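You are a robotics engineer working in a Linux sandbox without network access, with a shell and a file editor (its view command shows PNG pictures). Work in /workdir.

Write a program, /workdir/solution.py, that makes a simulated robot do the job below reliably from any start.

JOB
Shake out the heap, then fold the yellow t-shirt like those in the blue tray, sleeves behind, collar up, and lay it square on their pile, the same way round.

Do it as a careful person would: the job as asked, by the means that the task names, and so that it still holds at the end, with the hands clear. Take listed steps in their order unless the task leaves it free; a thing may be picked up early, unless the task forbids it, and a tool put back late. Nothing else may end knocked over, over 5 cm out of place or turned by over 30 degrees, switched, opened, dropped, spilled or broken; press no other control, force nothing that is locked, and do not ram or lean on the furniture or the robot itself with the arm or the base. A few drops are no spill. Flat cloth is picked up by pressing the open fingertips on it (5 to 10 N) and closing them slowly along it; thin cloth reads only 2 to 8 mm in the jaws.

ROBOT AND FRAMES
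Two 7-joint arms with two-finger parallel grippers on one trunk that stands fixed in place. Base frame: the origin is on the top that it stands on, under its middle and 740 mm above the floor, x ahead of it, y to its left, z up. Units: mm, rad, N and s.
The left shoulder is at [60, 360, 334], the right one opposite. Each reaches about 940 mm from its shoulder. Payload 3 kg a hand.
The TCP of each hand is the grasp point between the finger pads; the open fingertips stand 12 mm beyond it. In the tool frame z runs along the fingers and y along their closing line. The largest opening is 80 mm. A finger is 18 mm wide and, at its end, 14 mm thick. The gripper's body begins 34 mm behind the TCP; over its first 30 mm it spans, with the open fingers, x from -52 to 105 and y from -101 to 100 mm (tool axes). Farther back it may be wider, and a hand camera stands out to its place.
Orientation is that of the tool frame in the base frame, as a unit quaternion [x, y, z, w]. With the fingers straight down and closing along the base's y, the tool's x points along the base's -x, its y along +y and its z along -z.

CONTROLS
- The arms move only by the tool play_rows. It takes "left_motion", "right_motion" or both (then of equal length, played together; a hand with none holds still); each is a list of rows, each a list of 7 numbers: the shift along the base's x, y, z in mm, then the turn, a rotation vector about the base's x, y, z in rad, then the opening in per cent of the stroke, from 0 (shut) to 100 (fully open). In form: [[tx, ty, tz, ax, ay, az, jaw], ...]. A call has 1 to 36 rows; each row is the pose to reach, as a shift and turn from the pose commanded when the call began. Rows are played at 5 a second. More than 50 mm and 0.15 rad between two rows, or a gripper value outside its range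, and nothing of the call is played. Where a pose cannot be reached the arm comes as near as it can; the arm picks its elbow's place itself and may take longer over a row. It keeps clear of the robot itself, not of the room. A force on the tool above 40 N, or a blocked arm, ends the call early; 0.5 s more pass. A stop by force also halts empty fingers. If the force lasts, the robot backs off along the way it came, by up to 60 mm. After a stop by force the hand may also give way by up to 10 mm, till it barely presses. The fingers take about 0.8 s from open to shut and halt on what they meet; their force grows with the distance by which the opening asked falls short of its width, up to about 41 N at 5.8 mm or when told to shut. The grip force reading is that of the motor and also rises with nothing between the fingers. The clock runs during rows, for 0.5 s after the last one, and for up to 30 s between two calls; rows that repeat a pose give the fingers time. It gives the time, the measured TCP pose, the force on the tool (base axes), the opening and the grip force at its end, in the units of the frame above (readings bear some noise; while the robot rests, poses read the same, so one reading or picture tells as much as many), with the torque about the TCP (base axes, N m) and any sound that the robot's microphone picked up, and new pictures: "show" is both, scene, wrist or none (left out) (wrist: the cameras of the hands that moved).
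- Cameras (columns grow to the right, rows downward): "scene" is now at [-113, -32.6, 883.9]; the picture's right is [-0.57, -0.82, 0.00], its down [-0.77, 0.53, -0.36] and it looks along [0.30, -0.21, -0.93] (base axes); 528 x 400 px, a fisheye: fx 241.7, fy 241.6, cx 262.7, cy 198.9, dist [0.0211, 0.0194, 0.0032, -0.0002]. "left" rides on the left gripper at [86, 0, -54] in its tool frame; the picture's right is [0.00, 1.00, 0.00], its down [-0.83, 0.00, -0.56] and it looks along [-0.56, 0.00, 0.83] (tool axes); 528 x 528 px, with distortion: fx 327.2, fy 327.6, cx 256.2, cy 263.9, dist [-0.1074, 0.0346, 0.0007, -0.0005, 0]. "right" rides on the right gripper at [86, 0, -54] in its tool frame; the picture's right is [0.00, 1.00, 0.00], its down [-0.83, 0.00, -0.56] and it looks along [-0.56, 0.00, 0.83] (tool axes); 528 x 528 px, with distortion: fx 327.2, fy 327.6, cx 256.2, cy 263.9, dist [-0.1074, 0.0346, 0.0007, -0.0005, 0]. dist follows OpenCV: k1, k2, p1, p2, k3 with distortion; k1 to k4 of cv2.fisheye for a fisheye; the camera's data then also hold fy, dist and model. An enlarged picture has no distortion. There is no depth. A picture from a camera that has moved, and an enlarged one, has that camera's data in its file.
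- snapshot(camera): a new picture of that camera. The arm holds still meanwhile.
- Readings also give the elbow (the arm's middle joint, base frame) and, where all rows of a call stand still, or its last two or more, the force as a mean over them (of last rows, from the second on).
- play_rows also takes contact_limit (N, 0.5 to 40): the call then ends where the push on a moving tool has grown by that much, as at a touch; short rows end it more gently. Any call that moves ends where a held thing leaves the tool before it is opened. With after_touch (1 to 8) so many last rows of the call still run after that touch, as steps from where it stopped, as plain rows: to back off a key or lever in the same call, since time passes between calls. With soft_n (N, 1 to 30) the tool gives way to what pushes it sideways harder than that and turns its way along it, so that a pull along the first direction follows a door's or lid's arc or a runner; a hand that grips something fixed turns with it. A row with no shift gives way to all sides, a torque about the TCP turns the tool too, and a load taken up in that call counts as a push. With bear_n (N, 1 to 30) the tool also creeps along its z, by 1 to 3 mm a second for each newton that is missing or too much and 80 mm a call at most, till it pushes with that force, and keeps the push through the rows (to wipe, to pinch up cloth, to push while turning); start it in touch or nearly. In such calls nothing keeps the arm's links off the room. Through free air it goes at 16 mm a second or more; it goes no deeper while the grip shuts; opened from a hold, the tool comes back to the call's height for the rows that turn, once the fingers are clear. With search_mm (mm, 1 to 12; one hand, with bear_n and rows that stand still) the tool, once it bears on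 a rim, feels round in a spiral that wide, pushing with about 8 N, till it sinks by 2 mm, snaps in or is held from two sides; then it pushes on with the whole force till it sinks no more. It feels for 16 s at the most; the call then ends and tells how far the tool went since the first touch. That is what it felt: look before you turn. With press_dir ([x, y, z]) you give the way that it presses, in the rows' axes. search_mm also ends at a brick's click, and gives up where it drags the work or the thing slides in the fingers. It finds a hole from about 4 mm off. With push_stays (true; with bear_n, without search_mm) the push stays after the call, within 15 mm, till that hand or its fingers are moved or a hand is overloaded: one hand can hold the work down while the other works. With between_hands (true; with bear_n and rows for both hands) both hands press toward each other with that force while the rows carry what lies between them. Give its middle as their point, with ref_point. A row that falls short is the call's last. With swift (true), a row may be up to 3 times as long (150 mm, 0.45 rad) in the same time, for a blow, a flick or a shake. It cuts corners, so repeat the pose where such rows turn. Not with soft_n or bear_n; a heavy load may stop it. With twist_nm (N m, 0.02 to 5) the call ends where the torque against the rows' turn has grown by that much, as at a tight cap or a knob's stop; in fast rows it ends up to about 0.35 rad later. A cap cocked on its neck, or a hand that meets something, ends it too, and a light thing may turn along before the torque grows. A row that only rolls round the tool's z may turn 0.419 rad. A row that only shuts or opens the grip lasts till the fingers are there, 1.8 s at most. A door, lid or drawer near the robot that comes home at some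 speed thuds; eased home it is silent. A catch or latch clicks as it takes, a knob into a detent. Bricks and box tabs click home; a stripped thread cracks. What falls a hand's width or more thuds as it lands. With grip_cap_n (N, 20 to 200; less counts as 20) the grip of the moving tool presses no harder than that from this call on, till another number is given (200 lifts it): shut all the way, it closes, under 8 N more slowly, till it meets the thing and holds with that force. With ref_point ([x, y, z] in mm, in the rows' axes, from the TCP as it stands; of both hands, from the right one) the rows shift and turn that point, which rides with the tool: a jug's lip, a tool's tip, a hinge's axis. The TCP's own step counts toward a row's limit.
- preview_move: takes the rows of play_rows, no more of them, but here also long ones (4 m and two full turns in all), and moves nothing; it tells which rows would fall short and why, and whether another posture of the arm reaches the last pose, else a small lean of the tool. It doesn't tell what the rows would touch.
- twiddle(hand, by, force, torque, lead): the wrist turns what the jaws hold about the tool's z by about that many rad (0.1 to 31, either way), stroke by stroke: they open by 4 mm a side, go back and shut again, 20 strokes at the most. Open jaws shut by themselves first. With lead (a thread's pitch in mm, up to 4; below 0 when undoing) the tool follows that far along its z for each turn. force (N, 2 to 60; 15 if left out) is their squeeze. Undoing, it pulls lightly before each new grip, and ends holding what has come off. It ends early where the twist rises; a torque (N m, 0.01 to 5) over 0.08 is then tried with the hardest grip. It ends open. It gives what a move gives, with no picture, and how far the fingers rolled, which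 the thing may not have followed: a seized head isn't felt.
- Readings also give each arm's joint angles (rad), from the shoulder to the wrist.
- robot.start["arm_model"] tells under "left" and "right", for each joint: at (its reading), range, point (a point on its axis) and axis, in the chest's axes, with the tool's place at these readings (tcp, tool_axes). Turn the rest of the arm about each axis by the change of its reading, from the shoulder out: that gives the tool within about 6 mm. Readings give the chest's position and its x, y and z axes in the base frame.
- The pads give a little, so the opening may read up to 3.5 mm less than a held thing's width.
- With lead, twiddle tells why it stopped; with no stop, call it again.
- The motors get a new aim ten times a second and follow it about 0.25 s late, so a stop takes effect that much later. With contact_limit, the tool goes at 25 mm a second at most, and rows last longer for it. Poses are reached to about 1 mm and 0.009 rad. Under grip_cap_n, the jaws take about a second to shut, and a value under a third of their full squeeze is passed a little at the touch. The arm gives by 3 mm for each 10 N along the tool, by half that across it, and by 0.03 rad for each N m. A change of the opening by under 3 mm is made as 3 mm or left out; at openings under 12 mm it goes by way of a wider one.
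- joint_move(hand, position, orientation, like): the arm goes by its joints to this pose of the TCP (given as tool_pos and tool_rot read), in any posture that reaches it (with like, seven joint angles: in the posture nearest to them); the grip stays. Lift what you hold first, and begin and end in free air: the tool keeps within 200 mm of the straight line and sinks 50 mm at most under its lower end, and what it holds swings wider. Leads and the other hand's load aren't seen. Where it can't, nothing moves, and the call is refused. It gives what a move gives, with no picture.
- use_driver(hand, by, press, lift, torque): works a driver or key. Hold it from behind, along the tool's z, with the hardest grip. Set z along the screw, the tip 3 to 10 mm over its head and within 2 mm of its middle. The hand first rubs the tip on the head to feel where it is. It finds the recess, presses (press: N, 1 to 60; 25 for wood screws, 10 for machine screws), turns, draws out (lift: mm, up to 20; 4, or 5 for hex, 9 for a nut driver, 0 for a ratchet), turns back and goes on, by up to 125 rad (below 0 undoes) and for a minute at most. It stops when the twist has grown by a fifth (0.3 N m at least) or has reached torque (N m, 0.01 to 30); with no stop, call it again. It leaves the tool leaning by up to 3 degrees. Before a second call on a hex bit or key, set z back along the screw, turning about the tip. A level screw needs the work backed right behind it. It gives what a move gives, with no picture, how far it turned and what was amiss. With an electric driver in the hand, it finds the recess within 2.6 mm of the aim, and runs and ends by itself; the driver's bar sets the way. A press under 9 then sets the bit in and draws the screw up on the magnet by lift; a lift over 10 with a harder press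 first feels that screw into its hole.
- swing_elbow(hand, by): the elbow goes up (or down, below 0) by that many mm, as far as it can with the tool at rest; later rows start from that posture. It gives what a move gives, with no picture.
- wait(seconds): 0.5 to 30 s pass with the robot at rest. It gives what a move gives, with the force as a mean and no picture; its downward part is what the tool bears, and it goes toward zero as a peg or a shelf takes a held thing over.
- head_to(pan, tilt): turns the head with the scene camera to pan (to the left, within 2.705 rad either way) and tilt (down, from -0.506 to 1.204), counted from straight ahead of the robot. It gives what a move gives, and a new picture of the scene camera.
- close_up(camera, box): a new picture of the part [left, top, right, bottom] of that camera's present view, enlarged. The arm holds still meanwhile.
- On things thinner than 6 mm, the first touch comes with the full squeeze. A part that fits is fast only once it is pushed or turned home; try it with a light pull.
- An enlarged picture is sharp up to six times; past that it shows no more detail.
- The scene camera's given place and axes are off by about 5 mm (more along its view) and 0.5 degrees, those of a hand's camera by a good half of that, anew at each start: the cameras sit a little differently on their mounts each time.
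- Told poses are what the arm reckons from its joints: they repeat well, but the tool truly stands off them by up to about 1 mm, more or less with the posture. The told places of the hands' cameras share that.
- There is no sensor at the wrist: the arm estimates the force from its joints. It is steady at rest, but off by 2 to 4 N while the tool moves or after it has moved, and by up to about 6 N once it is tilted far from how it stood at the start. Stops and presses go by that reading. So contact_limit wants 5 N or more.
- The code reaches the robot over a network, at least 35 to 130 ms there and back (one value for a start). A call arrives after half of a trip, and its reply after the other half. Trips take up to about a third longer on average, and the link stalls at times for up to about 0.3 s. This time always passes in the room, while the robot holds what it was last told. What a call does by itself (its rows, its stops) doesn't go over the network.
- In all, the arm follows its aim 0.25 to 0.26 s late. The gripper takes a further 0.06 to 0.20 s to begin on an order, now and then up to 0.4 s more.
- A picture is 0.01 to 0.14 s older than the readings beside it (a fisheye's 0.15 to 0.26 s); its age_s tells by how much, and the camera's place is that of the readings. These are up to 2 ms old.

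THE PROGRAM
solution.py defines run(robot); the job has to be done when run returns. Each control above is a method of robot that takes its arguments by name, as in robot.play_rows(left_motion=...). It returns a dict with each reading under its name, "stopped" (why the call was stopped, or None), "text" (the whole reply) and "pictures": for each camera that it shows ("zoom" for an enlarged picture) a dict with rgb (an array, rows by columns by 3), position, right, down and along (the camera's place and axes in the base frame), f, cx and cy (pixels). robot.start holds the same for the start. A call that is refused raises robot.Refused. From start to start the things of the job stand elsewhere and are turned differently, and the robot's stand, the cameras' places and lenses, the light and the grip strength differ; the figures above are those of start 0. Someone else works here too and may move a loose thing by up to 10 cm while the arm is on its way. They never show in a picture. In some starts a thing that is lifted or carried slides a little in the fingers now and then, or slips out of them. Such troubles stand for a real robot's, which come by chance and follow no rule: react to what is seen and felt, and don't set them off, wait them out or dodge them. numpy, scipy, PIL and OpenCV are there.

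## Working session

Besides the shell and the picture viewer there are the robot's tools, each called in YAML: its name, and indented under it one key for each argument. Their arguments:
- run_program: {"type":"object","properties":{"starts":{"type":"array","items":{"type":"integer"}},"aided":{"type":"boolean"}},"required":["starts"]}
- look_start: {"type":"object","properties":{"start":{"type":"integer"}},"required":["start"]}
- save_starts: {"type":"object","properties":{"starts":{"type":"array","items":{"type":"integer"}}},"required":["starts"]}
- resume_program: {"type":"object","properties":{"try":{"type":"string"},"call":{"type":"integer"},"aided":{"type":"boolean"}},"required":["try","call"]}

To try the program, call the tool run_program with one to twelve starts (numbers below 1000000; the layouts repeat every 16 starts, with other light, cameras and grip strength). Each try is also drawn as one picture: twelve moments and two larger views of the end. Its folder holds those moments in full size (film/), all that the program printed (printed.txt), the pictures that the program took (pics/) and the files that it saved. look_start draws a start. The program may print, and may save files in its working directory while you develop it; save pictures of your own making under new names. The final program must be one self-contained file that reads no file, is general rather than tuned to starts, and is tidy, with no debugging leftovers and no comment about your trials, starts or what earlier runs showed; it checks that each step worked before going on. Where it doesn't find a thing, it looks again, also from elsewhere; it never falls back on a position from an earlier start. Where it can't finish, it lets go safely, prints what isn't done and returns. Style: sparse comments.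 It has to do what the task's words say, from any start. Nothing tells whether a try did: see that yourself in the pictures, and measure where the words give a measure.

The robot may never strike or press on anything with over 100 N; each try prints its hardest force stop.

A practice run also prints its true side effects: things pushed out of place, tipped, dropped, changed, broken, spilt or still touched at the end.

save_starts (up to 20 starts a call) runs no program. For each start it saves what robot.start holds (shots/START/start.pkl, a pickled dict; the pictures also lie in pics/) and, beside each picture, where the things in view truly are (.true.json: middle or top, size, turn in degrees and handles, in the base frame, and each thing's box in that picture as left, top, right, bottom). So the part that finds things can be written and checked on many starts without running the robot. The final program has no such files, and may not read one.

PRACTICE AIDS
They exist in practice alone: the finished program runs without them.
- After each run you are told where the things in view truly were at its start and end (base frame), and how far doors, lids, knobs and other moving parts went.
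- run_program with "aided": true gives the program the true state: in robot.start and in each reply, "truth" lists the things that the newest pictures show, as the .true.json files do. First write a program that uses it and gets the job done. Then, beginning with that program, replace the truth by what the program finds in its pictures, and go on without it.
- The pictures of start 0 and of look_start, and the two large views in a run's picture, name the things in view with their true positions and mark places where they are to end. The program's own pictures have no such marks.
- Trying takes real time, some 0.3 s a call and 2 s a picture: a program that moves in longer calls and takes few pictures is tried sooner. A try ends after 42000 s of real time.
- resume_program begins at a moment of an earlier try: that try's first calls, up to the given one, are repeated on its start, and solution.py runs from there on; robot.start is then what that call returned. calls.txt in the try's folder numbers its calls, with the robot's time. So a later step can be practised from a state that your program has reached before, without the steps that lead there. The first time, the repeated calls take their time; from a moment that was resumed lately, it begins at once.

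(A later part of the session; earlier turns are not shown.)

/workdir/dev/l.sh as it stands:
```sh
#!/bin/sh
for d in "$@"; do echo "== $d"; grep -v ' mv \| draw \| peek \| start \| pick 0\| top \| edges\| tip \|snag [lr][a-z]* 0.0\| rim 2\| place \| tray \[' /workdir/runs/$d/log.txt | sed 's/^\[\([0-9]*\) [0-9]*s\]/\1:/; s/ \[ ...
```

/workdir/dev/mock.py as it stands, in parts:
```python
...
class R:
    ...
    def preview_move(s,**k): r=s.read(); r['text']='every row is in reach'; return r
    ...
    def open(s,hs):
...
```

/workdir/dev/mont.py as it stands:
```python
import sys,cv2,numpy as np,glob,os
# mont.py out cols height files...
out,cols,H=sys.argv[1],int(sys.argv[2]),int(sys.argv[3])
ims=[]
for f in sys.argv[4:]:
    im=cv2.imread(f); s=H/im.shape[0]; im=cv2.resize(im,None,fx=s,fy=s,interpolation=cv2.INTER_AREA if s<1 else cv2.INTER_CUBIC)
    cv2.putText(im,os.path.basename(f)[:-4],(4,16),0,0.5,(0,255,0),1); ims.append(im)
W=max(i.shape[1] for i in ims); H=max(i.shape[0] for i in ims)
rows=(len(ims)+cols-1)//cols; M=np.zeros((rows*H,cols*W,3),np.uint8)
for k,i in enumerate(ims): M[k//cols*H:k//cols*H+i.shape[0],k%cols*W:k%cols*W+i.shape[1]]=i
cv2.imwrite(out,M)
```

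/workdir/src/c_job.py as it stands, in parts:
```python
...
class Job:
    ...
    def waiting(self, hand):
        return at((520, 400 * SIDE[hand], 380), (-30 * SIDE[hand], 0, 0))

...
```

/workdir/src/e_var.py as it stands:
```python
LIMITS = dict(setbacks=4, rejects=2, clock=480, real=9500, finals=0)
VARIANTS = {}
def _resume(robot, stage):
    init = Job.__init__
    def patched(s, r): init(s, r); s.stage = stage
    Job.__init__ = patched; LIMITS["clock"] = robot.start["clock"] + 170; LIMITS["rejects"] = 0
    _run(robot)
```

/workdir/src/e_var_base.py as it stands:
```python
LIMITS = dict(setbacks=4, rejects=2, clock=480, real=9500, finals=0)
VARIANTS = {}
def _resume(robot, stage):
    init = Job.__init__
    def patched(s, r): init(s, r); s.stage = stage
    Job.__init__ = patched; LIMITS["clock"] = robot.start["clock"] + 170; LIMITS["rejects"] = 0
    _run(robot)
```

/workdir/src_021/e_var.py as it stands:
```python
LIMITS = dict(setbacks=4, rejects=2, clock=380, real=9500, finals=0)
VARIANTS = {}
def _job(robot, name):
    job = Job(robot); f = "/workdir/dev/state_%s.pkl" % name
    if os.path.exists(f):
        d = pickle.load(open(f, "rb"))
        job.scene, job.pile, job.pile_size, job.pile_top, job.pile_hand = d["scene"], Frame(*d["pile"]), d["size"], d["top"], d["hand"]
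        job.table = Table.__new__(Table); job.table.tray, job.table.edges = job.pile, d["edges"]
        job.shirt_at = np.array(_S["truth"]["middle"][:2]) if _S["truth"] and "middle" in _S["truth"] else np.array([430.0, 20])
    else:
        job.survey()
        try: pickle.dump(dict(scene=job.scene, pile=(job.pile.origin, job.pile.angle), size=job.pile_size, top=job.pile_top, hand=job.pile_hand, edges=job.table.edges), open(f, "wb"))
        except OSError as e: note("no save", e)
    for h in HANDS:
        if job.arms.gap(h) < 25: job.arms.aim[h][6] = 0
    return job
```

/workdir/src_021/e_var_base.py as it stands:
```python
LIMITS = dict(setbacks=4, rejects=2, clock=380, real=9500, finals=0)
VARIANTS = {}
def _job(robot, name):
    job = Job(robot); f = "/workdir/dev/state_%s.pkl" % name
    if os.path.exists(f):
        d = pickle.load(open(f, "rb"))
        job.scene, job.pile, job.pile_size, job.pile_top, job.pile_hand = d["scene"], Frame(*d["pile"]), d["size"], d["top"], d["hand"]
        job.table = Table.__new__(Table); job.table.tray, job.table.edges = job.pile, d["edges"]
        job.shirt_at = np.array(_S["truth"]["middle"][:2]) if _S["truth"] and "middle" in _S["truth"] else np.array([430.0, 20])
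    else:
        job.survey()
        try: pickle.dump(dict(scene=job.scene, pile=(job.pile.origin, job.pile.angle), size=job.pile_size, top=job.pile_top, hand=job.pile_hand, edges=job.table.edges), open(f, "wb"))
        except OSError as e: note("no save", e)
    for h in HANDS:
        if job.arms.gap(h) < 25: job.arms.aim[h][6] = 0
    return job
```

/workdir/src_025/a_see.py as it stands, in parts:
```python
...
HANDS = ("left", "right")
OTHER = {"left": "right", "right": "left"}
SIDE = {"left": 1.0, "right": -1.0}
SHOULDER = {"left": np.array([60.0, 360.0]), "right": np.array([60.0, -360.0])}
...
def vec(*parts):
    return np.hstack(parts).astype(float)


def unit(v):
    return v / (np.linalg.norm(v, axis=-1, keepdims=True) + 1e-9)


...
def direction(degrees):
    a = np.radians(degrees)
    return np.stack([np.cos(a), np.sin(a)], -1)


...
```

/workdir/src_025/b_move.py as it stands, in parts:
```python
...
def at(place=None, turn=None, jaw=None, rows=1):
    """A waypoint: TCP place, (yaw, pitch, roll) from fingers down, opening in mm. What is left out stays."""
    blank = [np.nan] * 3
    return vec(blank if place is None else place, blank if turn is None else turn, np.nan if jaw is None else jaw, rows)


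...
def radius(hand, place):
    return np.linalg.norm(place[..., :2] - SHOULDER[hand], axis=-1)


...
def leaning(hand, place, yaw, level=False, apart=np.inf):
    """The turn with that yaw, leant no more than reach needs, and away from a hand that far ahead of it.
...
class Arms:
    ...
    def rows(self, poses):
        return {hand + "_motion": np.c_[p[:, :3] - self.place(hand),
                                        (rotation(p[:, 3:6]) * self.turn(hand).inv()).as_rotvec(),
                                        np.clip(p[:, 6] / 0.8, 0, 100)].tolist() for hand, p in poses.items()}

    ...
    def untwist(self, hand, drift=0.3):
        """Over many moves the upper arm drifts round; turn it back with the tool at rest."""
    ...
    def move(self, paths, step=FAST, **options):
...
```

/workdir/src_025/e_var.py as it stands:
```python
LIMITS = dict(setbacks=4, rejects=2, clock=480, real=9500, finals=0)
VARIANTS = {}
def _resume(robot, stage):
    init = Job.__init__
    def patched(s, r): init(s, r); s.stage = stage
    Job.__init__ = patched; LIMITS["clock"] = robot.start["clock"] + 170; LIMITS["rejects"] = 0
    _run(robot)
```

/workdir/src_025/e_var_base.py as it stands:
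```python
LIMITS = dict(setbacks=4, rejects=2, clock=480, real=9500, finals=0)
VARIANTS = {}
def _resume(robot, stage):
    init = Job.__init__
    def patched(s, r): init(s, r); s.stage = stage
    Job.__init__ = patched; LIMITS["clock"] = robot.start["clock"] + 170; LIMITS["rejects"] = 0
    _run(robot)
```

```bash
cd /workdir; grep -a -n ' 9[6-9]s\]\| 10[0-9]s\]\|^\[9[5-9] \|^\[10[0-9] \|^\[11[0-2] ' runs/025_start73/log.txt | grep -a '\[9[5-9] \|\[10[0-9] \|\[11[0-2] ' | cut -c1-260 | head -50; ls runs/025_start73/d*; grep -a edges runs/025_start73/log.txt runs/025_start68/log.txt
```

```text
120:[95 144s]   mv 2950 l [421, 95, 543] F[1, 0, 0] g40.4 q[0.7, -0.1, -0.0, 1.6, -0.0, 1.9, -0.0] e(-44,-26)
121:[96 144s] strip [181. 434.] 0.95
122:[96 144s] profile [(-92, 83), (-93, 83), (-92, 81), (-92, 85), (-92, 88), (-89, 87)] v -433 0
123:[96 144s] draw 15 strip cent=[419,107,8] corn=[[621,119,9],[543,278,5],[182,72,7],[270,-86,2]] own_=[[244,-46,13],[220,19,17],[504,134,11],[494,168,17]] neck=[586,209,2] top_=37
124:[96 144s] effort 6077
125:[97 144s] pick 0 of 8
126:[98 147s]   mv 2973 l [552, 262, 20] F[0, 1, 2] g37.2 q[-0.0, 0.5, 0.2, 2.3, 0.6, 0.3, -1.5] e(-169,-14) r [612, 135, 20] F[0, 0, 0] g37.2 q[0.5, 1.1, 0.3, 1.1, -0.0, 1.0, -1.5] e(-312,-168)
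127:[99 150s]   mv 3022 l [542, 256, 17] F[1, 3, 6] g10.0 q[-0.0, 0.5, 0.2, 2.4, 0.7, 0.3, -1.5] e(-169,-15) r [603, 130, 16] F[2, 1, 6] g9.2 q[0.5, 1.1, 0.3, 1.2, -0.0, 1.0, -1.5] e(-309,-164)
128:[100 151s]   mv 3046 l [541, 256, 22] F[0, 1, 1] g3.2 q[0.0, 0.5, 0.2, 2.4, 0.6, 0.3, -1.5] e(-168,-16) r [601, 128, 19] F[0, -1, -1] g2.0 q[0.5, 1.1, 0.3, 1.2, -0.0, 1.0, -1.5] e(-308,-164)
129:[100 151s] gaps [3.2, 2.0]
130:[101 155s]   mv 3144 l [207, 59, 33] F[-1, 0, 2] g3.2 q[0.4, 0.6, 0.9, 2.9, 0.9, -0.6, -0.8] e(-218,-140) r [285, -52, 32] F[0, 0, 1] g2.0 q[0.2, 0.4, 0.6, 2.7, 0.4, 0.1, -1.6] e(-175,-85)
131:[102 157s]   TEXT play_rows None left hand out of reach, approached as far as the arm can: row 7 (row 7: the arm would meet the other arm; short by 10.0 mm and 0.0 rad)
132:[102 157s]   mv 3198 l [186, 44, 92] F[-1, 1, 0] g40.4 q[0.9, 0.2, 0.6, 2.8, 1.7, -0.2, -1.2] e(-107,-119) r [264, -64, 103] F[-2, 1, 0] g40.0 q[0.0, -0.0, 0.9, 2.8, 0.7, 0.4, -1.8] e(-79,-67)
133:[103 158s]   TEXT play_rows None left hand out of reach, approached as far as the arm can: row 1 (row 1: the arm would meet the other arm; short by 107.0 mm and 0.297 rad)
134:[103 158s]   mv 3229 l [188, 46, 92] F[-2, 0, -1] g40.4 q[0.8, 0.2, 0.7, 2.8, 1.7, -0.2, -1.3] e(-110,-118) r [300, -112, 141] F[-1, 1, 1] g40.0 q[-0.0, -0.3, 0.8, 2.9, 0.8, 0.6, -1.8] e(-21,-62)
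135:[103 158s] SETBACK a pose was out of reach
136:[104 158s] peek 16 setback cent=[328,21,14] corn=[[454,17,18],[341,150,24],[202,73,2],[326,-140,10]] own_=[[270,-46,10],[248,14,6],[326,21,11],[277,-2,14]] neck=[250,-68,2] top_=59 [(825, 432, 14, 40), (831, 420, 6, 41), (833, 426, 35, 43)]
137:[105 160s]   mv 3243 l [189, 46, 96] F[-1, 0, -1] g50.4 q[0.1, 0.5, 1.3, 2.7, 1.8, -0.5, -1.9] e(-182,-100)
138:[106 162s]   mv 3246 r [299, -112, 146] F[0, 0, 1] g50.0 q[0.0, -0.3, 0.8, 2.9, 0.8, 0.6, -1.8] e(-16,-61)
139:[107 162s]   TEXT play_rows None left hand out of reach, approached as far as the arm can: row 1 (row 1: the arm would meet the other arm; short by 102.0 mm and 0.052 rad)
140:[107 162s]   mv 3247 l [189, 46, 98] F[-1, 0, -1] g50.4 q[0.1, 0.5, 1.3, 2.7, 1.8, -0.5, -1.9] e(-182,-100)
141:[108 163s]   mv 3249 r [300, -112, 200] F[1, 0, 0] g50.0 q[0.0, -0.5, 0.8, 2.8, 0.8, 0.9, -1.7] e(36,-54)
142:[109 165s]   TEXT play_rows None left hand out of reach, approached as far as the arm can: row 2 (row 2: joint 6, 7 at its end (1 is at the shoulder); short by 68.0 mm and 0.175 rad)
143:[109 165s]   mv 3253 l [303, 117, 145] F[0, 1, 0] g50.4 q[-0.0, 0.3, 0.9, 2.4, 2.8, -0.6, -3.6] e(-140,-59) r [363, -194, 252] F[-1, -1, 1] g50.0 q[-0.2, -0.6, 0.6, 2.8, 0.6, 1.0, -1.5] e(38,-72)
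144:[109 165s] SETBACK a pose was out of reach
145:[110 165s] peek 17 setback cent=[328,21,14] corn=[[454,17,18],[341,150,24],[202,73,2],[326,-140,10]] own_=[[270,-46,10],[248,14,6],[326,21,11],[277,-2,14]] neck=[250,-68,2] top_=59 [(825, 432, 14, 40), (831, 420, 6, 41), (833, 426, 35, 43)]
146:[111 166s]   TEXT play_rows None left hand out of reach, approached as far as the arm can: row 1 (row 1: joint 6, 7 at its end (1 is at the shoulder); short by 5.0 mm and 0.14 rad)
147:[111 166s]   mv 3257 l [302, 117, 145] F[0, 1, 0] g50.4 q[-0.0, 0.3, 0.9, 2.4, 2.8, -0.6, -3.7] e(-140,-60)
148:[112 167s]   mv 3259 r [363, -194, 255] F[0, 0, -1] g50.0 q[-0.2, -0.7, 0.6, 2.8, 0.7, 1.0, -1.5] e(41,-71)
runs/025_start73/d01_state.png
runs/025_start73/d02_hang.png
runs/025_start73/d03_hang.png
runs/025_start73/d04_held.png
runs/025_start73/d05_state.png
runs/025_start73/d06_edge.png
runs/025_start73/d07_held.png
runs/025_start73/d08_state.png
runs/025_start73/d09_edge.png
runs/025_start73/d10_face.png
runs/025_start73/d11_held.png
runs/025_start73/d12_state.png
runs/025_start73/d13_side.png
runs/025_start73/d14_side.png
runs/025_start73/d15_strip.png
runs/025_start73/d16_setback.png
runs/025_start73/d17_setback.png
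runs/025_start73/d18_setback.png
runs/025_start73/d19_setback.png
runs/025_start73/d20_setback.png
runs/025_start73/log.txt:[9 12s] edges [(-45, 466), (44, 800)]
runs/025_start68/log.txt:[10 10s] edges [(45, 522), (-45, 508)]
```

```bash
cd /workdir; N=200 W=110 dev/l.sh 025_start66 025_start75 | sed 's/ yoke [0-9./]* \[[^]]*\]//g; s/[0-9]*: gaps [^|]*|//g; s/[0-9]*: profile[^|]*|//g'
```

```text
== 025_start66
7: pile [749. 453.] 135 [183. 223.] 2 |11: A 29348 False None|11: grips []|11: pick NONE of 0|28: length 446|40: A 86284 False None|40: grips ['shoulders 0.0', 'side 9.8', 'side 15.1', 'side 15.2']|46: face 0|54: laid shoulders|57: A 127220 False match 0.61 short 57 sleeves 211|57: grips ['hem 8.5', 'side 10.5', 'side 11.6', 'hem 12.4']|63: face 868|71: laid hem|73: A 135576 False match 0.69 short 28 sleeves 229|73: grips ['shoulders 1.1', 'side 10.4', 'side 11.9', 'side 17.6']|79: face 2380|87: laid shoulders|90: A 152188 False match 0.81 short 2 sleeves 243|90: effort 1891|91: effort 22532|94: r (row 1: the arm is stretched; short by 0.0 mm and 0.0 rad)|95: r (row 1: the arm is stretched; short by 0.0 mm and 0.0 rad)|96: r (row 1: the arm is stretched; short by 0.0 mm and 0.0 rad)|102: half -8.0 3.0 6.0 intact 2.0 v -440.0 6.0 [0. 1.] -1|102: effort 1920|110: strip [191. 447.] 0.94|110: effort 8697|114: MISSED ['left']|124: pile [749. 453.] 139 [183. 223.] -1 |126: parcel [199. 222.] 0.91 [ 0. -20.] at [535. 59.] -51 2736|126: plans [(12053, (375, 0, 84), (650, 200, 150)), (31592, (425, 350, -20), (525, 50, 30))]|142: pile [748. 453.] 138 [183. 224.] 0 |145: parcel [222. 229.] 0.87 [ 10. -24.] at [373. 8.] 84 2736|145: REJECTED parcel|145: A 43896 True None|145: grips ['side 15.9', 'side 16.5']|146: PV l (row 12: the arm would meet the other arm; short by 6.0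 mm and 0.0 rad; another posture of the arm|147: pick 1 of 2|159: laid side|161: A 77240 True None|161: grips ['side 21.5']|174: laid side|176: A 84956 False None|176: grips ['shoulders 0.6', 'side 14.0', 'side 19.0']|182: face 0|190: laid shoulders|192: A 147368 False match 0.90 short 8 sleeves 242|192: effort 21452|193: effort 240|197: MISSED ['left']|206: half -5.0 0.0 4.0 intact 4.0 v -431.0 5.0 [ 2. -1.] 0|206: effort 21231|215: strip [188. 441.] 0.93|215: effort 20558|216: PV r (row 6: the arm is stretched; short by 33.0 mm and 0.0 rad; another posture of the arm reaches the|217: PV r (row 6: the arm is stretched; short by 33.0 mm and 0.0 rad; another posture of the arm reaches the|218: PV r (row 6: the arm is stretched; short by 33.0 mm and 0.0 rad; another posture of the arm reaches the|219: PV r (row 6: the arm is stretched; short by 33.0 mm and 0.0 rad; another posture of the arm reaches the|220: PV r (row 6: the arm is stretched; short by 33.0 mm and 0.0 rad; another posture of the arm reaches the|221: PV r (row 6: the arm is stretched; short by 22.0 mm and 0.0 rad; another posture of the arm reaches the|222: PV r (row 6: the arm is stretched; short by 33.0 mm and 0.0 rad; another posture of the arm reaches the|223: PV r (row 6: the arm is stretched; short by 33.0 mm and 0.0 rad; another posture of the arm reaches the|223: pick NONE of 8|227: PV r (row 6: the arm is stretched; short by 11.0 mm and 0.0 rad; another posture of the arm reaches the|228: PV r (row 6: the arm is stretched; short by 11.0 mm and 0.0 rad; another posture of the arm reaches the|229: PV r (row 6: the arm is stretched; short by 11.0 mm and 0.0 rad; another posture of the arm reaches the|230: PV r (row 6: the arm is stretched; short by 11.0 mm and 0.0 rad; another posture of the arm reaches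 the|231: PV r (row 6: the arm is stretched; short by 11.0 mm and 0.0 rad; another posture of the arm reaches the|232: PV r (row 6: the arm is stretched; short by 11.0 mm and 0.0 rad; another posture of the arm reaches the|233: PV r (row 6: the arm is stretched; short by 11.0 mm and 0.0 rad; another posture of the arm reaches the|234: PV l (row 16: the arm would meet the other arm; short by 86.0 mm and 0.0 rad; another posture of the ar|234: pick NONE of 8|242: strip [188. 449.] 0.93|242: effort 15800|247: SB the left hand has no cloth|251: l (row 2: the arm would meet the other arm; short by 50.0 mm and 0.0 rad)|257: strip [191. 218.] 0.9|257: REJECTED strip|257: A 37504 True None|257: grips []|257: pick NONE of 0|276: length 425|289: A 63468 True None|289: grips ['side 10.3', 'side 11.8', 'side 13.9']|302: laid side|304: A 123340 True match 0.55 short 38 sleeves 173|304: grips ['hem 6.8', 'side 16.0', 'side 16.9', 'side 19.7']|307: TEXT play_rows stopped in row 8 (left hand): the held thing left the tool; the commanded pose is now th|310: face 0|315: QUIT|
== 025_start75
7: pile [ 392. -454.] 45 [183. 222.] 2 |12: A 27176 False None|12: grips []|12: pick NONE of 0|29: length 429|42: A 56208 True None|42: grips ['side 11.2', 'side 11.2', 'side 14.9', 'side 15.7']|55: laid side|57: A 67760 True None|57: grips ['side 11.6', 'side 13.1', 'side 16.2', 'side 20.7']|70: laid side|72: A 139412 True match 0.69 short 32 sleeves 230|72: grips ['shoulders 0.0', 'hem 2.9', 'hem 6.6', 'side 16.2']|78: face 1288|86: laid shoulders|89: A 142580 False match 0.74 short 15 sleeves 227|89: grips ['hem 2.6', 'side 11.4', 'shoulders 12.1', 'side 12.3']|95: face 0|103: laid hem|106: A 139216 False match 0.71 short 16 sleeves 189|106: grips ['shoulders 0.7', 'side 9.1', 'side 12.5', 'side 13.7']|112: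 face 3364|120: laid shoulders|123: A 144688 False match 0.88 short 4 sleeves 229|123: effort 1287|124: effort 4|132: half -12.0 5.0 11.0 intact 4.0 v -436.0 8.0 [-1. 0.] 0|132: effort 891|140: strip [188. 440.] 0.94|140: effort 3202|143: TEXT play_rows stopped in row 7 (left hand): FORCE|144: MISSED ['right']|150: l (row 2: joint 1, 2 at its end (1 is at the shoulder); short by 9.0 mm and 0.0 rad)|151: l (row 1: joint 1, 2 at its end (1 is at the shoulder); short by 17.0 mm and 0.0 rad)|152: l (row 1: joint 1, 2 at its end (1 is at the shoulder); short by 25.0 mm and 0.0 rad)|153: l (row 1: joint 1, 2 at its end (1 is at the shoulder); short by 35.0 mm and 0.0 rad)|153: SB a pose was out of reach|164: strip [193. 218.] 0.92|164: REJECTED strip|164: A 38612 True None|164: grips []|164: pick NONE of 0|182: length 481|195: A 92316 False None|195: grips ['shoulders 0.0', 'side 14.5', 'side 14.8', 'side 15.4']|201: face 0|209: laid shoulders|212: A 125156 False match 0.43 short 34 sleeves 202|212: grips ['side 10.7', 'shoulders 12.2', 'side 13.9', 'side 15.3']|225: laid side|228: A 134488 True match 0.64 short 34 sleeves 219|228: grips ['shoulders 0.0', 'hem 9.2', 'side 17.5', 'side 17.5']|234: face 2048|242: laid shoulders|244: A 140252 False match 0.79 short 12 sleeves 195|244: effort 455|245: effort 2|253: half -5.0 -1.0 6.0 intact 7.0 v -436.0 5.0 [-2. -3.] 2|253: effort 441|262: strip [186. 436.] 0.94|262: effort 3302|272: pile [ 392. -453.] 47 [182. 223.] -2 |275: parcel [195. 207.] 0.91 [15. -8.] at [546. -45.] -38 3164|275: plans [(48023, (400, 150, 96), (425, -125, 120)), (5539, (475, 100, -38), (400, -200, 45))]|288: pile [ 392. -453.] 47 [182. 223.] -1 |291: parcel [205. 220.] 0.88 [ 16. -19.] at [491. 90.] -37 3168|291: plans [(49468, (400, 150, 98), (425, -125,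 120)), (2482, None, (400, -200, 45))]|292: slide tray right 84 [ 351. -615. 20. -45.] [ 364. -361. 20. -45.]|301: pile [ 408. -196.] 46 [182. 221.] 0 |305: parcel [205. 219.] 0.88 [ 15. -21.] at [491. 90.] -37 3228|305: plans [(35602, (425, 125, -66), (450, -150, 119)), (474, None, None)]|311: QUIT|
```

```bash
cd /workdir; for s in 66 67 72 75 65; do ls runs/025_start$s/ | grep -a 'parcel\|carry' | tr '\n' ' '; echo; done
```

```text
d21_parcel.png d22_carry.png d23_carry.png d24_parcel.png 
d35_parcel.png d36_carry.png d37_carry.png d38_parcel.png d40_parcel.png d41_carry.png d42_carry.png 
d20_parcel.png d21_carry.png d22_carry.png d23_parcel.png d25_parcel.png d26_carry.png d27_carry.png 
d48_parcel.png d49_carry.png d50_carry.png d51_parcel.png d53_parcel.png 
d14_parcel.png d15_carry.png d16_carry.png d17_parcel.png d19_parcel.png d20_carry.png d21_carry.png 
```

```bash
cd /workdir; r=runs/025_start; python3 dev/mont.py view/m.png 6 300 ${r}66/d21_parcel.png ${r}66/d22_carry.png ${r}66/d23_carry.png ${r}66/d24_parcel.png ${r}75/d48_parcel.png ${r}75/d51_parcel.png ${r}67/d35_parcel.png ${r}67/d36_carry.png ${r}67/d37_carry.png ${r}67/d38_parcel.png ${r}67/d41_carry.png ${r}67/d42_carry.png ${r}72/d20_parcel.png ${r}72/d21_carry.png ${r}72/d22_carry.png ${r}72/d23_parcel.png ${r}72/d26_carry.png ${r}72/d27_carry.png
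```

```text
(no output)
```

View /workdir/view/m.png

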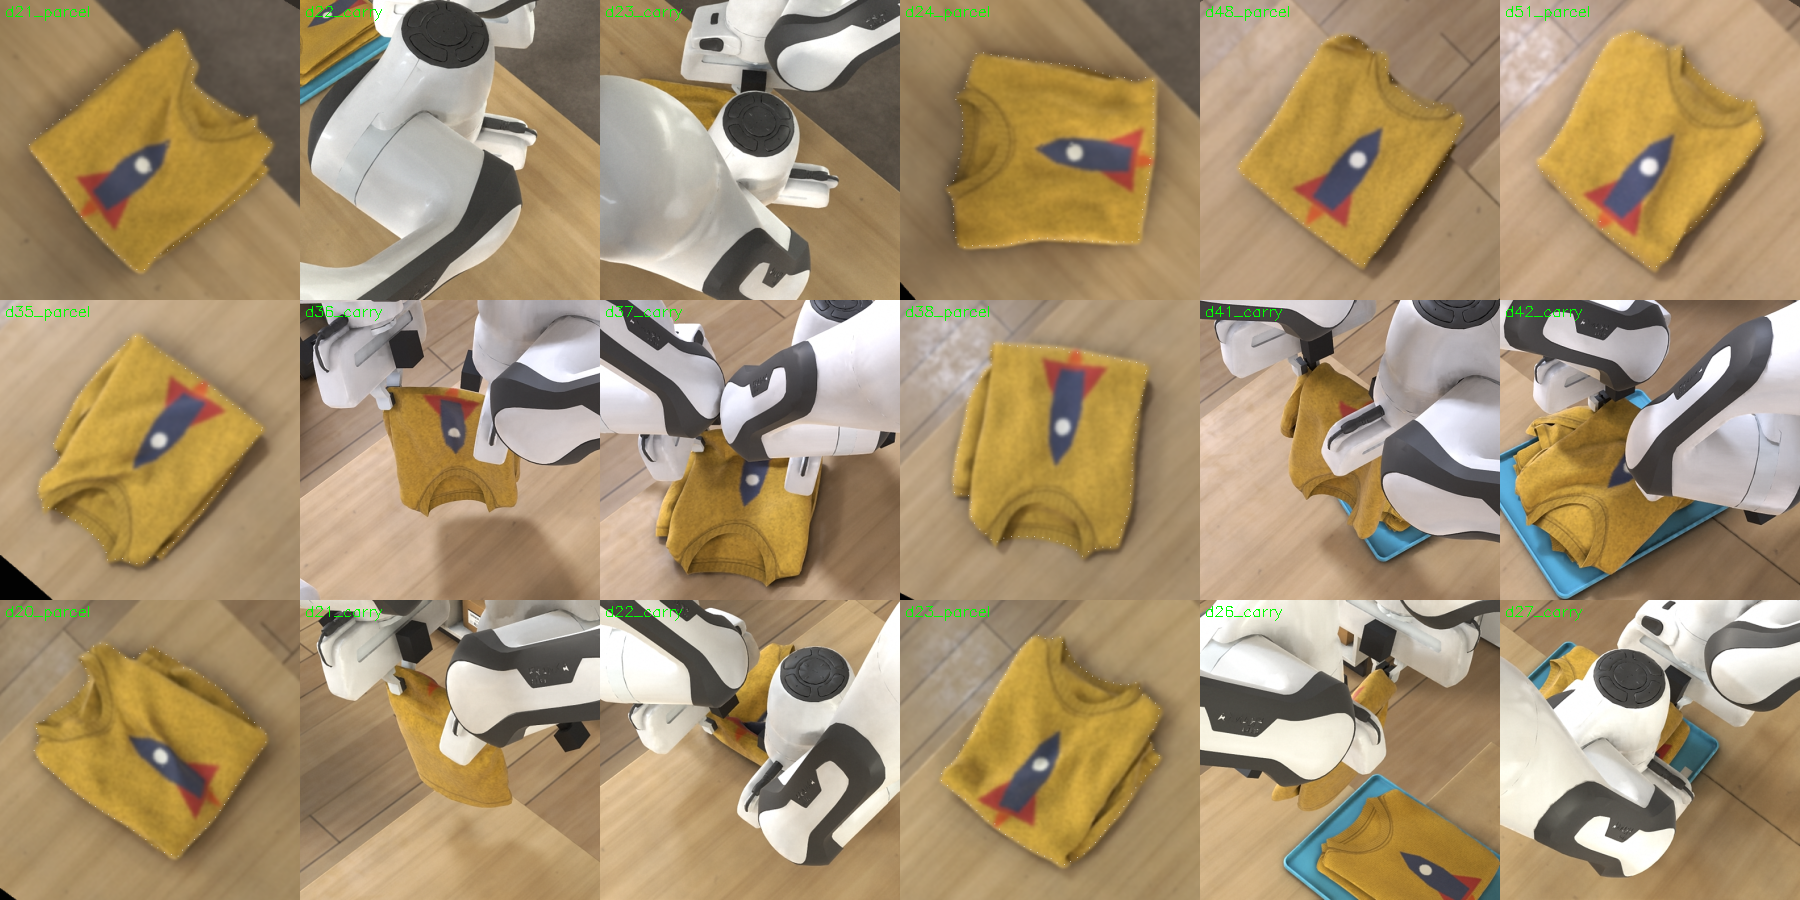

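```bash
cd /workdir; cat dev/kin.py | head -60; cat dev/build.sh; sed -n 1,60p dev/t8.py; grep -a -h "would fall short" runs/025_start68/log.txt | head -2
```

```text
import numpy as np, pickle
from scipy.spatial.transform import Rotation as Rot
_M=pickle.load(open('/workdir/shots/0/start.pkl','rb'))['arm_model']
def rod(a,t):
    K=np.array([[0,-a[2],a[1]],[a[2],0,-a[0]],[-a[1],a[0],0]]); return np.eye(3)+np.sin(t)*K+(1-np.cos(t))*K@K
class Arm:
    def __init__(s,h):
        m=_M[h]; s.at=np.array(m['at']); s.lim=np.array(m['range']); s.P=np.array(m['point'])+[0,0,334]; s.A=np.array(m['axis']); s.A/=np.linalg.norm(s.A,axis=1)[:,None]
        s.tcp=np.array(m['tcp'])+[0,0,334]; s.R0=Rot.from_matrix(np.array(m['tool_axes']).T).as_matrix(); s.q=s.at.copy(); s.h=h
    def fk(s,q):
        R=np.eye(3); t=np.zeros(3); P=[];A=[]
        for i in range(7):
            p=R@s.P[i]+t; a=R@s.A[i]; P.append(p);A.append(a)
            G=rod(a,q[i]-s.at[i]); R=G@R; t=G@(t-p)+p
        return R@s.tcp+t,R@s.R0,np.array(P),np.array(A)
    def ik(s,p,R,q=None,it=25):
        q=(s.q if q is None else q).copy(); lo,hi=s.lim.T
        for k in range(it):
            x,X,P,A=s.fk(q); e=np.r_[(p-x)/300,Rot.from_matrix(R@X.T).as_rotvec()]
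            J=np.vstack([np.cross(A,x-P).T/300,A.T])
            Ji=J.T@np.linalg.inv(J@J.T+1e-4*np.eye(6))
            g=np.maximum(0,lo+0.3-q)-np.maximum(0,q-hi+0.3); g[2]-=0.03*q[2]
            dq=Ji@e+((np.eye(7)-Ji@J)@g*0.3 if k<it-5 else 0)
            dq*=min(1,0.2/(abs(dq).max()+1e-9)); q=np.clip(q+dq,lo,hi)
        x,X,P,A=s.fk(q)
        return q,np.linalg.norm(p-x)+100*np.linalg.norm(Rot.from_matrix(R@X.T).as_rotvec())
    def move(s,p,R,verbose=True):
        p=np.array(p,float); x,X,_,_=s.fk(s.q); rv=Rot.from_matrix(R@X.T).as_rotvec()
        n=int(max(np.linalg.norm(p-x)/40,np.linalg.norm(rv)/0.13))+1; worst=0; mg=9
        for k in range(1,n+1):
            s.q,e=s.ik(x+(p-x)*k/n,Rot.from_rotvec(rv*k/n).as_matrix()@X,it=12); worst=max(worst,e); mg=min(mg,np.minimum(s.q-s.lim[:,0],s.lim[:,1]-s.q).min())
        _,_,P,_=s.fk(s.q)
        if verbose: print(s.h,p.round(),'err %.1f margin %.2f'%(worst,mg),'q',s.q.round(2),'elbow',P[3].round(),'wrist',P[4].round())
        return worst,mg
DOWN=np.diag([-1.,1,-1])
def ori(yaw=0,pitch=0,roll=0): return Rot.from_euler('ZYX',[yaw,pitch,roll],degrees=True).as_matrix()@DOWN
#!/bin/sh
cd /workdir
if [ "$1" = final ]; then cat src/a_see.py src/b_move.py src/c_job.py | grep -v '#DEV$' > solution.py
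else cat src/a_see.py src/b_move.py src/c_job.py src/d_dev.py src/e_var.py > solution.py; fi
python3 -m py_compile solution.py && wc -l solution.py
from ld import *
import time
ED={0:[(-46,506),(44,416)],1:[(46,538),(-44,609)],2:[(-46,402),(43,765)],3:[(46,538),(-44,513)],4:[(44,530),(-46,507)],5:[(-45,510),(44,757)],7:[(0,718),(89,663)],9:[(-45,478),(44,803)],10:[(-1,718),(89,461)],12:[(44,542),(-46,503)],13:[(-1,714),(89,454)],15:[(-46,458),(43,378)]}
S.note=lambda *a:print('    ',*a)
PAR={7:[(420,28,0),(480,0,180),(400,-50,30),(450,50,210)],10:[(480,-40,0),(380,-40,180)],1:[(470,40,50),(380,0,220),(380,80,-30),(400,50,150)],3:[(400,40,45),(380,30,225)],2:[(380,150,140),(460,70,-40),(350,0,225),(400,80,45)],5:[(430,50,135),(420,0,240),(480,110,60)],9:[(400,50,150),(470,120,-40)],15:[(300,-50,135),(330,-60,-45)]}
ims=[]
for L,ps in PAR.items():
    T=S.Frame(TRAY[L][:2],TRAY[L][2]+90); t=S.Table.__new__(S.Table); t.pile=T; t.edges=[(S.direction(a),o) for a,o in ED[L]]
    for p in ps:
        P=S.Frame(p[:2],float(p[2])); t0=time.time(); print(L,p); park,dock=S.plan_stacking(t,T,np.array([228.,288]),P); 
        im=np.zeros((260,330,3),np.uint8); px=lambda q:(int(165-q[1]/5),int(240-q[0]/5))
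        g=np.stack(np.meshgrid((165-np.arange(330))*5.,(240-np.arange(260))*5.)[::-1],-1); im[t.inside(g)>0]=(60,80,100); im[t.from_robot(g)<0]=(120,120,120)
        def box(F,w,l,c):
            cv2.polylines(im,[np.array([px(F.world(u*w/2,v*l/2)) for u,v in((1,1),(1,-1),(-1,-1),(-1,1))])],True,c); cv2.line(im,px(F.origin),px(F.world(0,l/2)),c)
        box(T,228,288,(255,150,0)); box(P,190,225,(0,200,255))
        if dock:
            box(dock,228,288,(255,255,0)); c,h,w=min(S.rim_grips(T,np.array([228.,288]),dock),key=lambda o:o[0])
            for f in w: cv2.line(im,px(f.origin),px(f.world(0,60)),(0,255,0) if h=='left' else (0,0,255))
        if park: box(park,190,225,(255,255,255))
        cv2.putText(im,'L%d %.2fs'%(L,time.time()-t0),(3,12),0,.45,(0,255,0),1); ims.append(im)
sheet(ims,5)
[122 197s]   TEXT preview_move None left hand would fall short: row 21, 22, 23 (row 21: the arm would meet the robot's body; short by 13.0 mm and 0.0 rad; another posture of the arm reaches the last pose)
[125 203s]   TEXT preview_move None left hand would fall short: row 21, 22, 23 (row 21: the arm would meet the robot's body; short by 8.0 mm and 0.0 rad; another posture of the arm reaches the last pose) | right hand would fall short: row 13, 14 (row 13: the arm would meet the other arm; short by 16.0 mm and 0.0 rad; another posture of the arm reaches the last pose)
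```

```bash
cd /workdir; cp src/e_var_base.py src/e_var.py; cat >> src/e_var.py <<'EOF'
def dev_main(robot):
    import json
    job = Job(robot); arms = job.arms
    start = int(os.getcwd().split("start")[-1].split("_")[0]); rng = np.random.default_rng(start)
    arms.move({h: [job.waiting(h)] for h in HANDS})
    out = open("pv.jsonl", "w"); t0 = time.time()
    for apart, z in ((140, 24), (140, 190), (300, 24), (140, 110)):
        def pair(c, psi):
            return {h: at(p := vec(c + SIDE[h] * apart / 2 * direction(90.0 + psi), z), leaning(h, p, psi - 90 * SIDE[h], z < 100, apart), 36) for h in HANDS}
        c0 = np.array([520.0, 0])
        first = {h: w.copy() for h, w in pair(c0, 0).items()}
        for h in HANDS: first[h][2] = max(z, 60)
        arms.move({h: [first[h]] for h in HANDS})
        for h in HANDS: arms.untwist(h, 0.1)
        t1 = time.time()
        while time.time() - t1 < 200:
            psi = rng.uniform(-110, 110); a = rng.uniform(0, 360); c1 = c0 + direction(a) * [450, 550]
            mid = c0 + rng.uniform(-1, 1, 2) * [40, 90]
            steps = [(c0 + (mid - c0) * k / 6, psi * k / 6) for k in range(1, 7)] + [(mid + (c1 - mid) * k / 30, psi) for k in range(1, 31)]
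            poses = {h: np.array([pair(c, p)[h][:7] for c, p in steps]) for h in HANDS}
            try: text = robot.r.preview_move(**arms.rows(poses))["text"]
            except robot.Refused as e: text = "REFUSED " + str(e)
            print(json.dumps(dict(apart=apart, z=z, psi=psi, poses={h: p.round(1).tolist() for h, p in poses.items()}, text=text)), file=out, flush=True)
LIMITS["clock"] = 5000
EOF
dev/build.sh
```

```text
1673 solution.py
```

run_program:
  starts: [7,10,13,14]
  aided: true

```text
start 7: the program ran to its end; ended at 37 s after 292 calls; force stops 0; side effects: none; picture: runs/026_start7/film.png
truly, at the start (base frame, mm): yellow t-shirt middle [322.0, 470.0, 31.0], its own corners (two of the hem, then the upper outer ends) [[293.0, 503.0, 2.0], [350.0, 484.0, 1.0], [413.0, 488.0, 1.0], [269.0, 442.0, 1.0]], the middle of its top edge [375.0, 446.0, 22.0], 20% lying open; folded yellow t-shirt middle [489.0, 753.0, 35.0], turned 91.0 degrees; folded yellow t-shirt middle [479.0, 749.0, 14.0], turned 88.0 degrees; shirt tray middle [492.0, 748.0, 6.0], turned 90.0 degrees
truly, at the end (base frame, mm): yellow t-shirt middle [322.0, 470.0, 31.0], its own corners (two of the hem, then the upper outer ends) [[293.0, 503.0, 2.0], [350.0, 484.0, 1.0], [413.0, 488.0, 1.0], [269.0, 442.0, 1.0]], the middle of its top edge [375.0, 446.0, 22.0], 20% lying open

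start 10: the program ran to its end; ended at 53 s after 287 calls; force stops 0; side effects: none; picture: runs/026_start10/film.png
truly, at the start (base frame, mm): yellow t-shirt middle [364.0, 270.0, 31.0], its own corners (two of the hem, then the upper outer ends) [[325.0, 289.0, 2.0], [385.0, 294.0, 1.0], [441.0, 322.0, 1.0], [327.0, 223.0, 1.0]], the middle of its top edge [422.0, 267.0, 22.0], 20% lying open; folded yellow t-shirt middle [509.0, 543.0, 35.0], turned 93.0 degrees; folded yellow t-shirt middle [497.0, 537.0, 14.0], turned 91.0 degrees; shirt tray middle [512.0, 538.0, 6.0], turned 92.0 degrees
truly, at the end (base frame, mm): yellow t-shirt middle [364.0, 270.0, 31.0], its own corners (two of the hem, then the upper outer ends) [[325.0, 289.0, 2.0], [385.0, 294.0, 1.0], [441.0, 322.0, 1.0], [327.0, 223.0, 1.0]], the middle of its top edge [422.0, 267.0, 22.0], 20% lying open

start 13: the program ran to its end; ended at 33 s after 314 calls; force stops 0; side effects: none; picture: runs/026_start13/film.png
truly, at the start (base frame, mm): yellow t-shirt middle [348.0, 249.0, 31.0], its own corners (two of the hem, then the upper outer ends) [[314.0, 275.0, 2.0], [373.0, 268.0, 1.0], [433.0, 285.0, 1.0], [302.0, 210.0, 1.0]], the middle of its top edge [405.0, 236.0, 22.0], 20% lying open; folded yellow t-shirt middle [525.0, 535.0, 35.0], turned 89.0 degrees; folded yellow t-shirt middle [515.0, 533.0, 14.0], turned 87.0 degrees; shirt tray middle [528.0, 531.0, 6.0], turned 88.0 degrees
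truly, at the end (base frame, mm): yellow t-shirt middle [348.0, 249.0, 31.0], its own corners (two of the hem, then the upper outer ends) [[314.0, 275.0, 2.0], [373.0, 268.0, 1.0], [433.0, 285.0, 1.0], [302.0, 210.0, 1.0]], the middle of its top edge [405.0, 236.0, 22.0], 20% lying open

start 14: the program ran to its end; ended at 30 s after 308 calls; force stops 0; side effects: none; picture: runs/026_start14/film.png
truly, at the start (base frame, mm): yellow t-shirt middle [377.0, 376.0, 31.0], its own corners (two of the hem, then the upper outer ends) [[348.0, 409.0, 2.0], [405.0, 390.0, 1.0], [468.0, 394.0, 1.0], [324.0, 348.0, 1.0]], the middle of its top edge [429.0, 352.0, 22.0], 20% lying open; folded yellow t-shirt middle [421.0, 648.0, 35.0], turned 93.0 degrees; folded yellow t-shirt middle [410.0, 643.0, 14.0], turned 90.0 degrees; shirt tray middle [424.0, 644.0, 6.0], turned 91.0 degrees
truly, at the end (base frame, mm): yellow t-shirt middle [377.0, 376.0, 31.0], its own corners (two of the hem, then the upper outer ends) [[348.0, 409.0, 2.0], [405.0, 390.0, 1.0], [468.0, 394.0, 1.0], [324.0, 348.0, 1.0]], the middle of its top edge [429.0, 352.0, 22.0], 20% lying open
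```

```bash
cd /workdir; cat > dev/pv.py <<'EOF'
import json,glob,re,numpy as np
def load():
    R=[]
    for f in glob.glob('/workdir/runs/026_*/pv.jsonl'):
        for l in open(f):
            d=json.loads(l); first=37; why=''; rows=set()
            for m in re.finditer(r"(left|right) hand would fall short: row ([\d, ]+)(?:and[^(]*)?\(row (\d+): ([^;]*);",d['text']):
                if int(m[3])<first: first=int(m[3]); why=m[1][0]+':'+m[4]
            if first==37 and 'every row' not in d['text']: print('??',d['text'][:200]); continue
            R.append(dict(apart=d['apart'],z=d['z'],psi=d['psi'],L=np.array(d['poses']['left']),R=np.array(d['poses']['right']),first=first,why=why))
    return R
if __name__=='__main__':
    import collections,cv2
    R=load(); print(len(R),collections.Counter(r['why'] for r in R).most_common(20))
    ims=[]
    for ap,z in ((140,24),(140,110),(140,190),(300,24)):
        row=[]
        for lo,hi in ((0,25),(25,50),(50,70),(70,90),(90,111)):
            im=np.full((260,340,3),255,np.uint8); px=lambda q:(int(170-q[1]/3),int(285-q[0]/3))
            for x in range(100,900,100): cv2.line(im,px((x,-600)),px((x,600)),(225,225,225))
            for y in range(-500,501,100): cv2.line(im,px((0,y)),px((900,y)),(225,225,225) if y else (150,150,150))
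            for r in R:
                if (r['apart'],r['z'])==(ap,z) and lo<=abs(r['psi'])<hi:
                    c=(r['L'][:,:2]+r['R'][:,:2])/2*[1,np.sign(r['psi'])]
                    for q in c[5:r['first']-1]: cv2.circle(im,px(q),1,(120,200,120),-1)
                    if r['first']<37:
                        w=r['why']; col=(0,0,255) if 'other' in w else (255,0,0) if 'body' in w else (0,0,0) if 'stretch' in w else (255,0,255)
                        cv2.circle(im,px(c[r['first']-1]),3,col,-1 if r['first']>6 else 1)
            cv2.putText(im,'%d z%d psi%d-%d'%(ap,z,lo,hi),(3,12),0,.45,(0,0,0),1); row.append(im)
        ims.append(np.hstack(row))
    cv2.imwrite('/workdir/view/m.png',np.vstack(ims))
EOF
python3 dev/pv.py
```

```text
1160 [('r:the arm is stretched', 305), ('l:the arm is stretched', 282), ("r:the arm would meet the robot's body", 129), ("l:the arm would meet the robot's body", 121), ('l:the arm would meet the other arm', 117), ('', 89), ('r:the arm would meet the other arm', 42), ('l:joint 4 at its end (1 is at the shoulder)', 21), ('r:joint 4 at its end (1 is at the shoulder)', 20), ('l:joint 2, 4 at its end (1 is at the shoulder)', 11), ('r:joint 2, 4 at its end (1 is at the shoulder)', 9), ('l:joint 1, 4 at its end (1 is at the shoulder)', 5), ('r:joint 1, 4 at its end (1 is at the shoulder)', 4), ('l:joint 4, 6 at its end (1 is at the shoulder)', 1), ('r:joint 4, 7 at its end (1 is at the shoulder)', 1), ('r:joint 4, 6 at its end (1 is at the shoulder)', 1), ('r:joint 7 at its end (1 is at the shoulder)', 1), ('l:joint 2 at its end (1 is at the shoulder)', 1)]
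```

View /workdir/view/m.png

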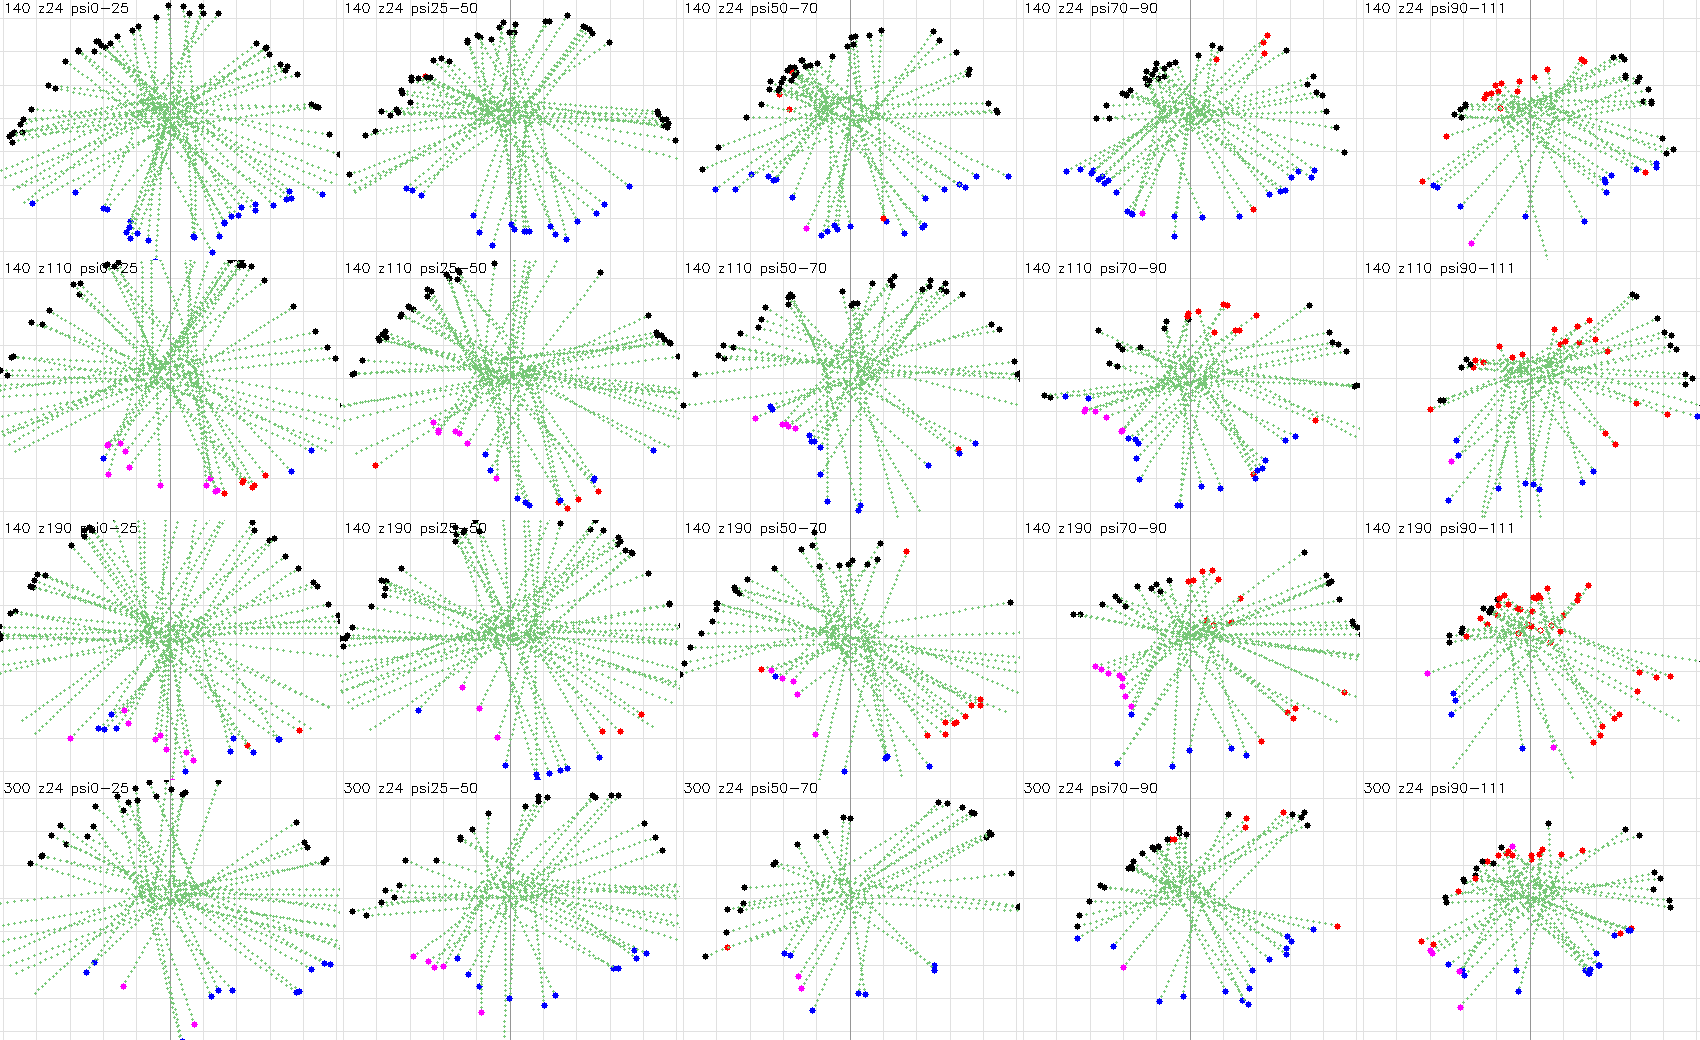

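```bash
cd /workdir; cat > dev/pv2.py <<'EOF'
from ld import *
from pv import load as pl
R=pl(); pc=lambda v:np.percentile(v,[2,10,50,90,98]).round().astype(int).tolist() if len(v) else None
from scipy.spatial.transform import Rotation
for ap,z in ((140,24),(140,110),(140,190),(300,24)):
    print('==',ap,z); F={}
    for r in R:
        if (r['apart'],r['z'])!=(ap,z) or r['first']==37: continue
        k=r['first']-1; h='left' if r['why'][0]=='l' else 'right'; own,oth=(r['L'][k],r['R'][k]) if h=='left' else (r['R'][k],r['L'][k])
        away=S.unit(own[:2]-oth[:2]); cam=own[:2]+100*away
        w=r['why'][2:]; w='stretch' if 'stretch' in w else 'body' if 'body' in w else 'other' if 'other' in w else 'joint'
        rr=S.radius(h,own); ca=away@S.unit(own[:2]-S.SHOULDER[h])
        if w=='stretch': w+=' out' if ca>0.5 else ' side' if ca>-0.3 else ' in'
        if w=='body':
            w+=' near' if rr<400 else ' far'
        arm=S.unit(own[:2]-S.SHOULDER[h]); post=S.POST-S.SHOULDER[h]
        F.setdefault(w,[]).append((rr,S.radius(h,cam),np.linalg.norm(own[:2]-S.POST),np.linalg.norm(cam-S.POST),100*ca,S.radius(S.OTHER[h],own),S.radius(S.OTHER[h],cam),np.linalg.norm(post-np.clip(arm@post,0,rr)*arm)))
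    for w,f in sorted(F.items()):
        f=np.array(f); print(w,len(f),*['%s%s'%(n,pc(f[:,i])) for i,n in enumerate(('r','rcam','post','campost','ca','rO','camO','past')) if (i in (0,4) or 'stretch' not in w)])
EOF
PYTHONPATH=dev python3 dev/pv2.py | tr -d ','
```

```text
Traceback (most recent call last):
  File "/workdir/dev/pv2.py", line 1, in <module>
    from ld import *
  File "/workdir/dev/ld.py", line 1, in <module>
    import sys,os,glob,pickle,re,cv2,numpy as np
ModuleNotFoundError: No module named 'cv2'
```

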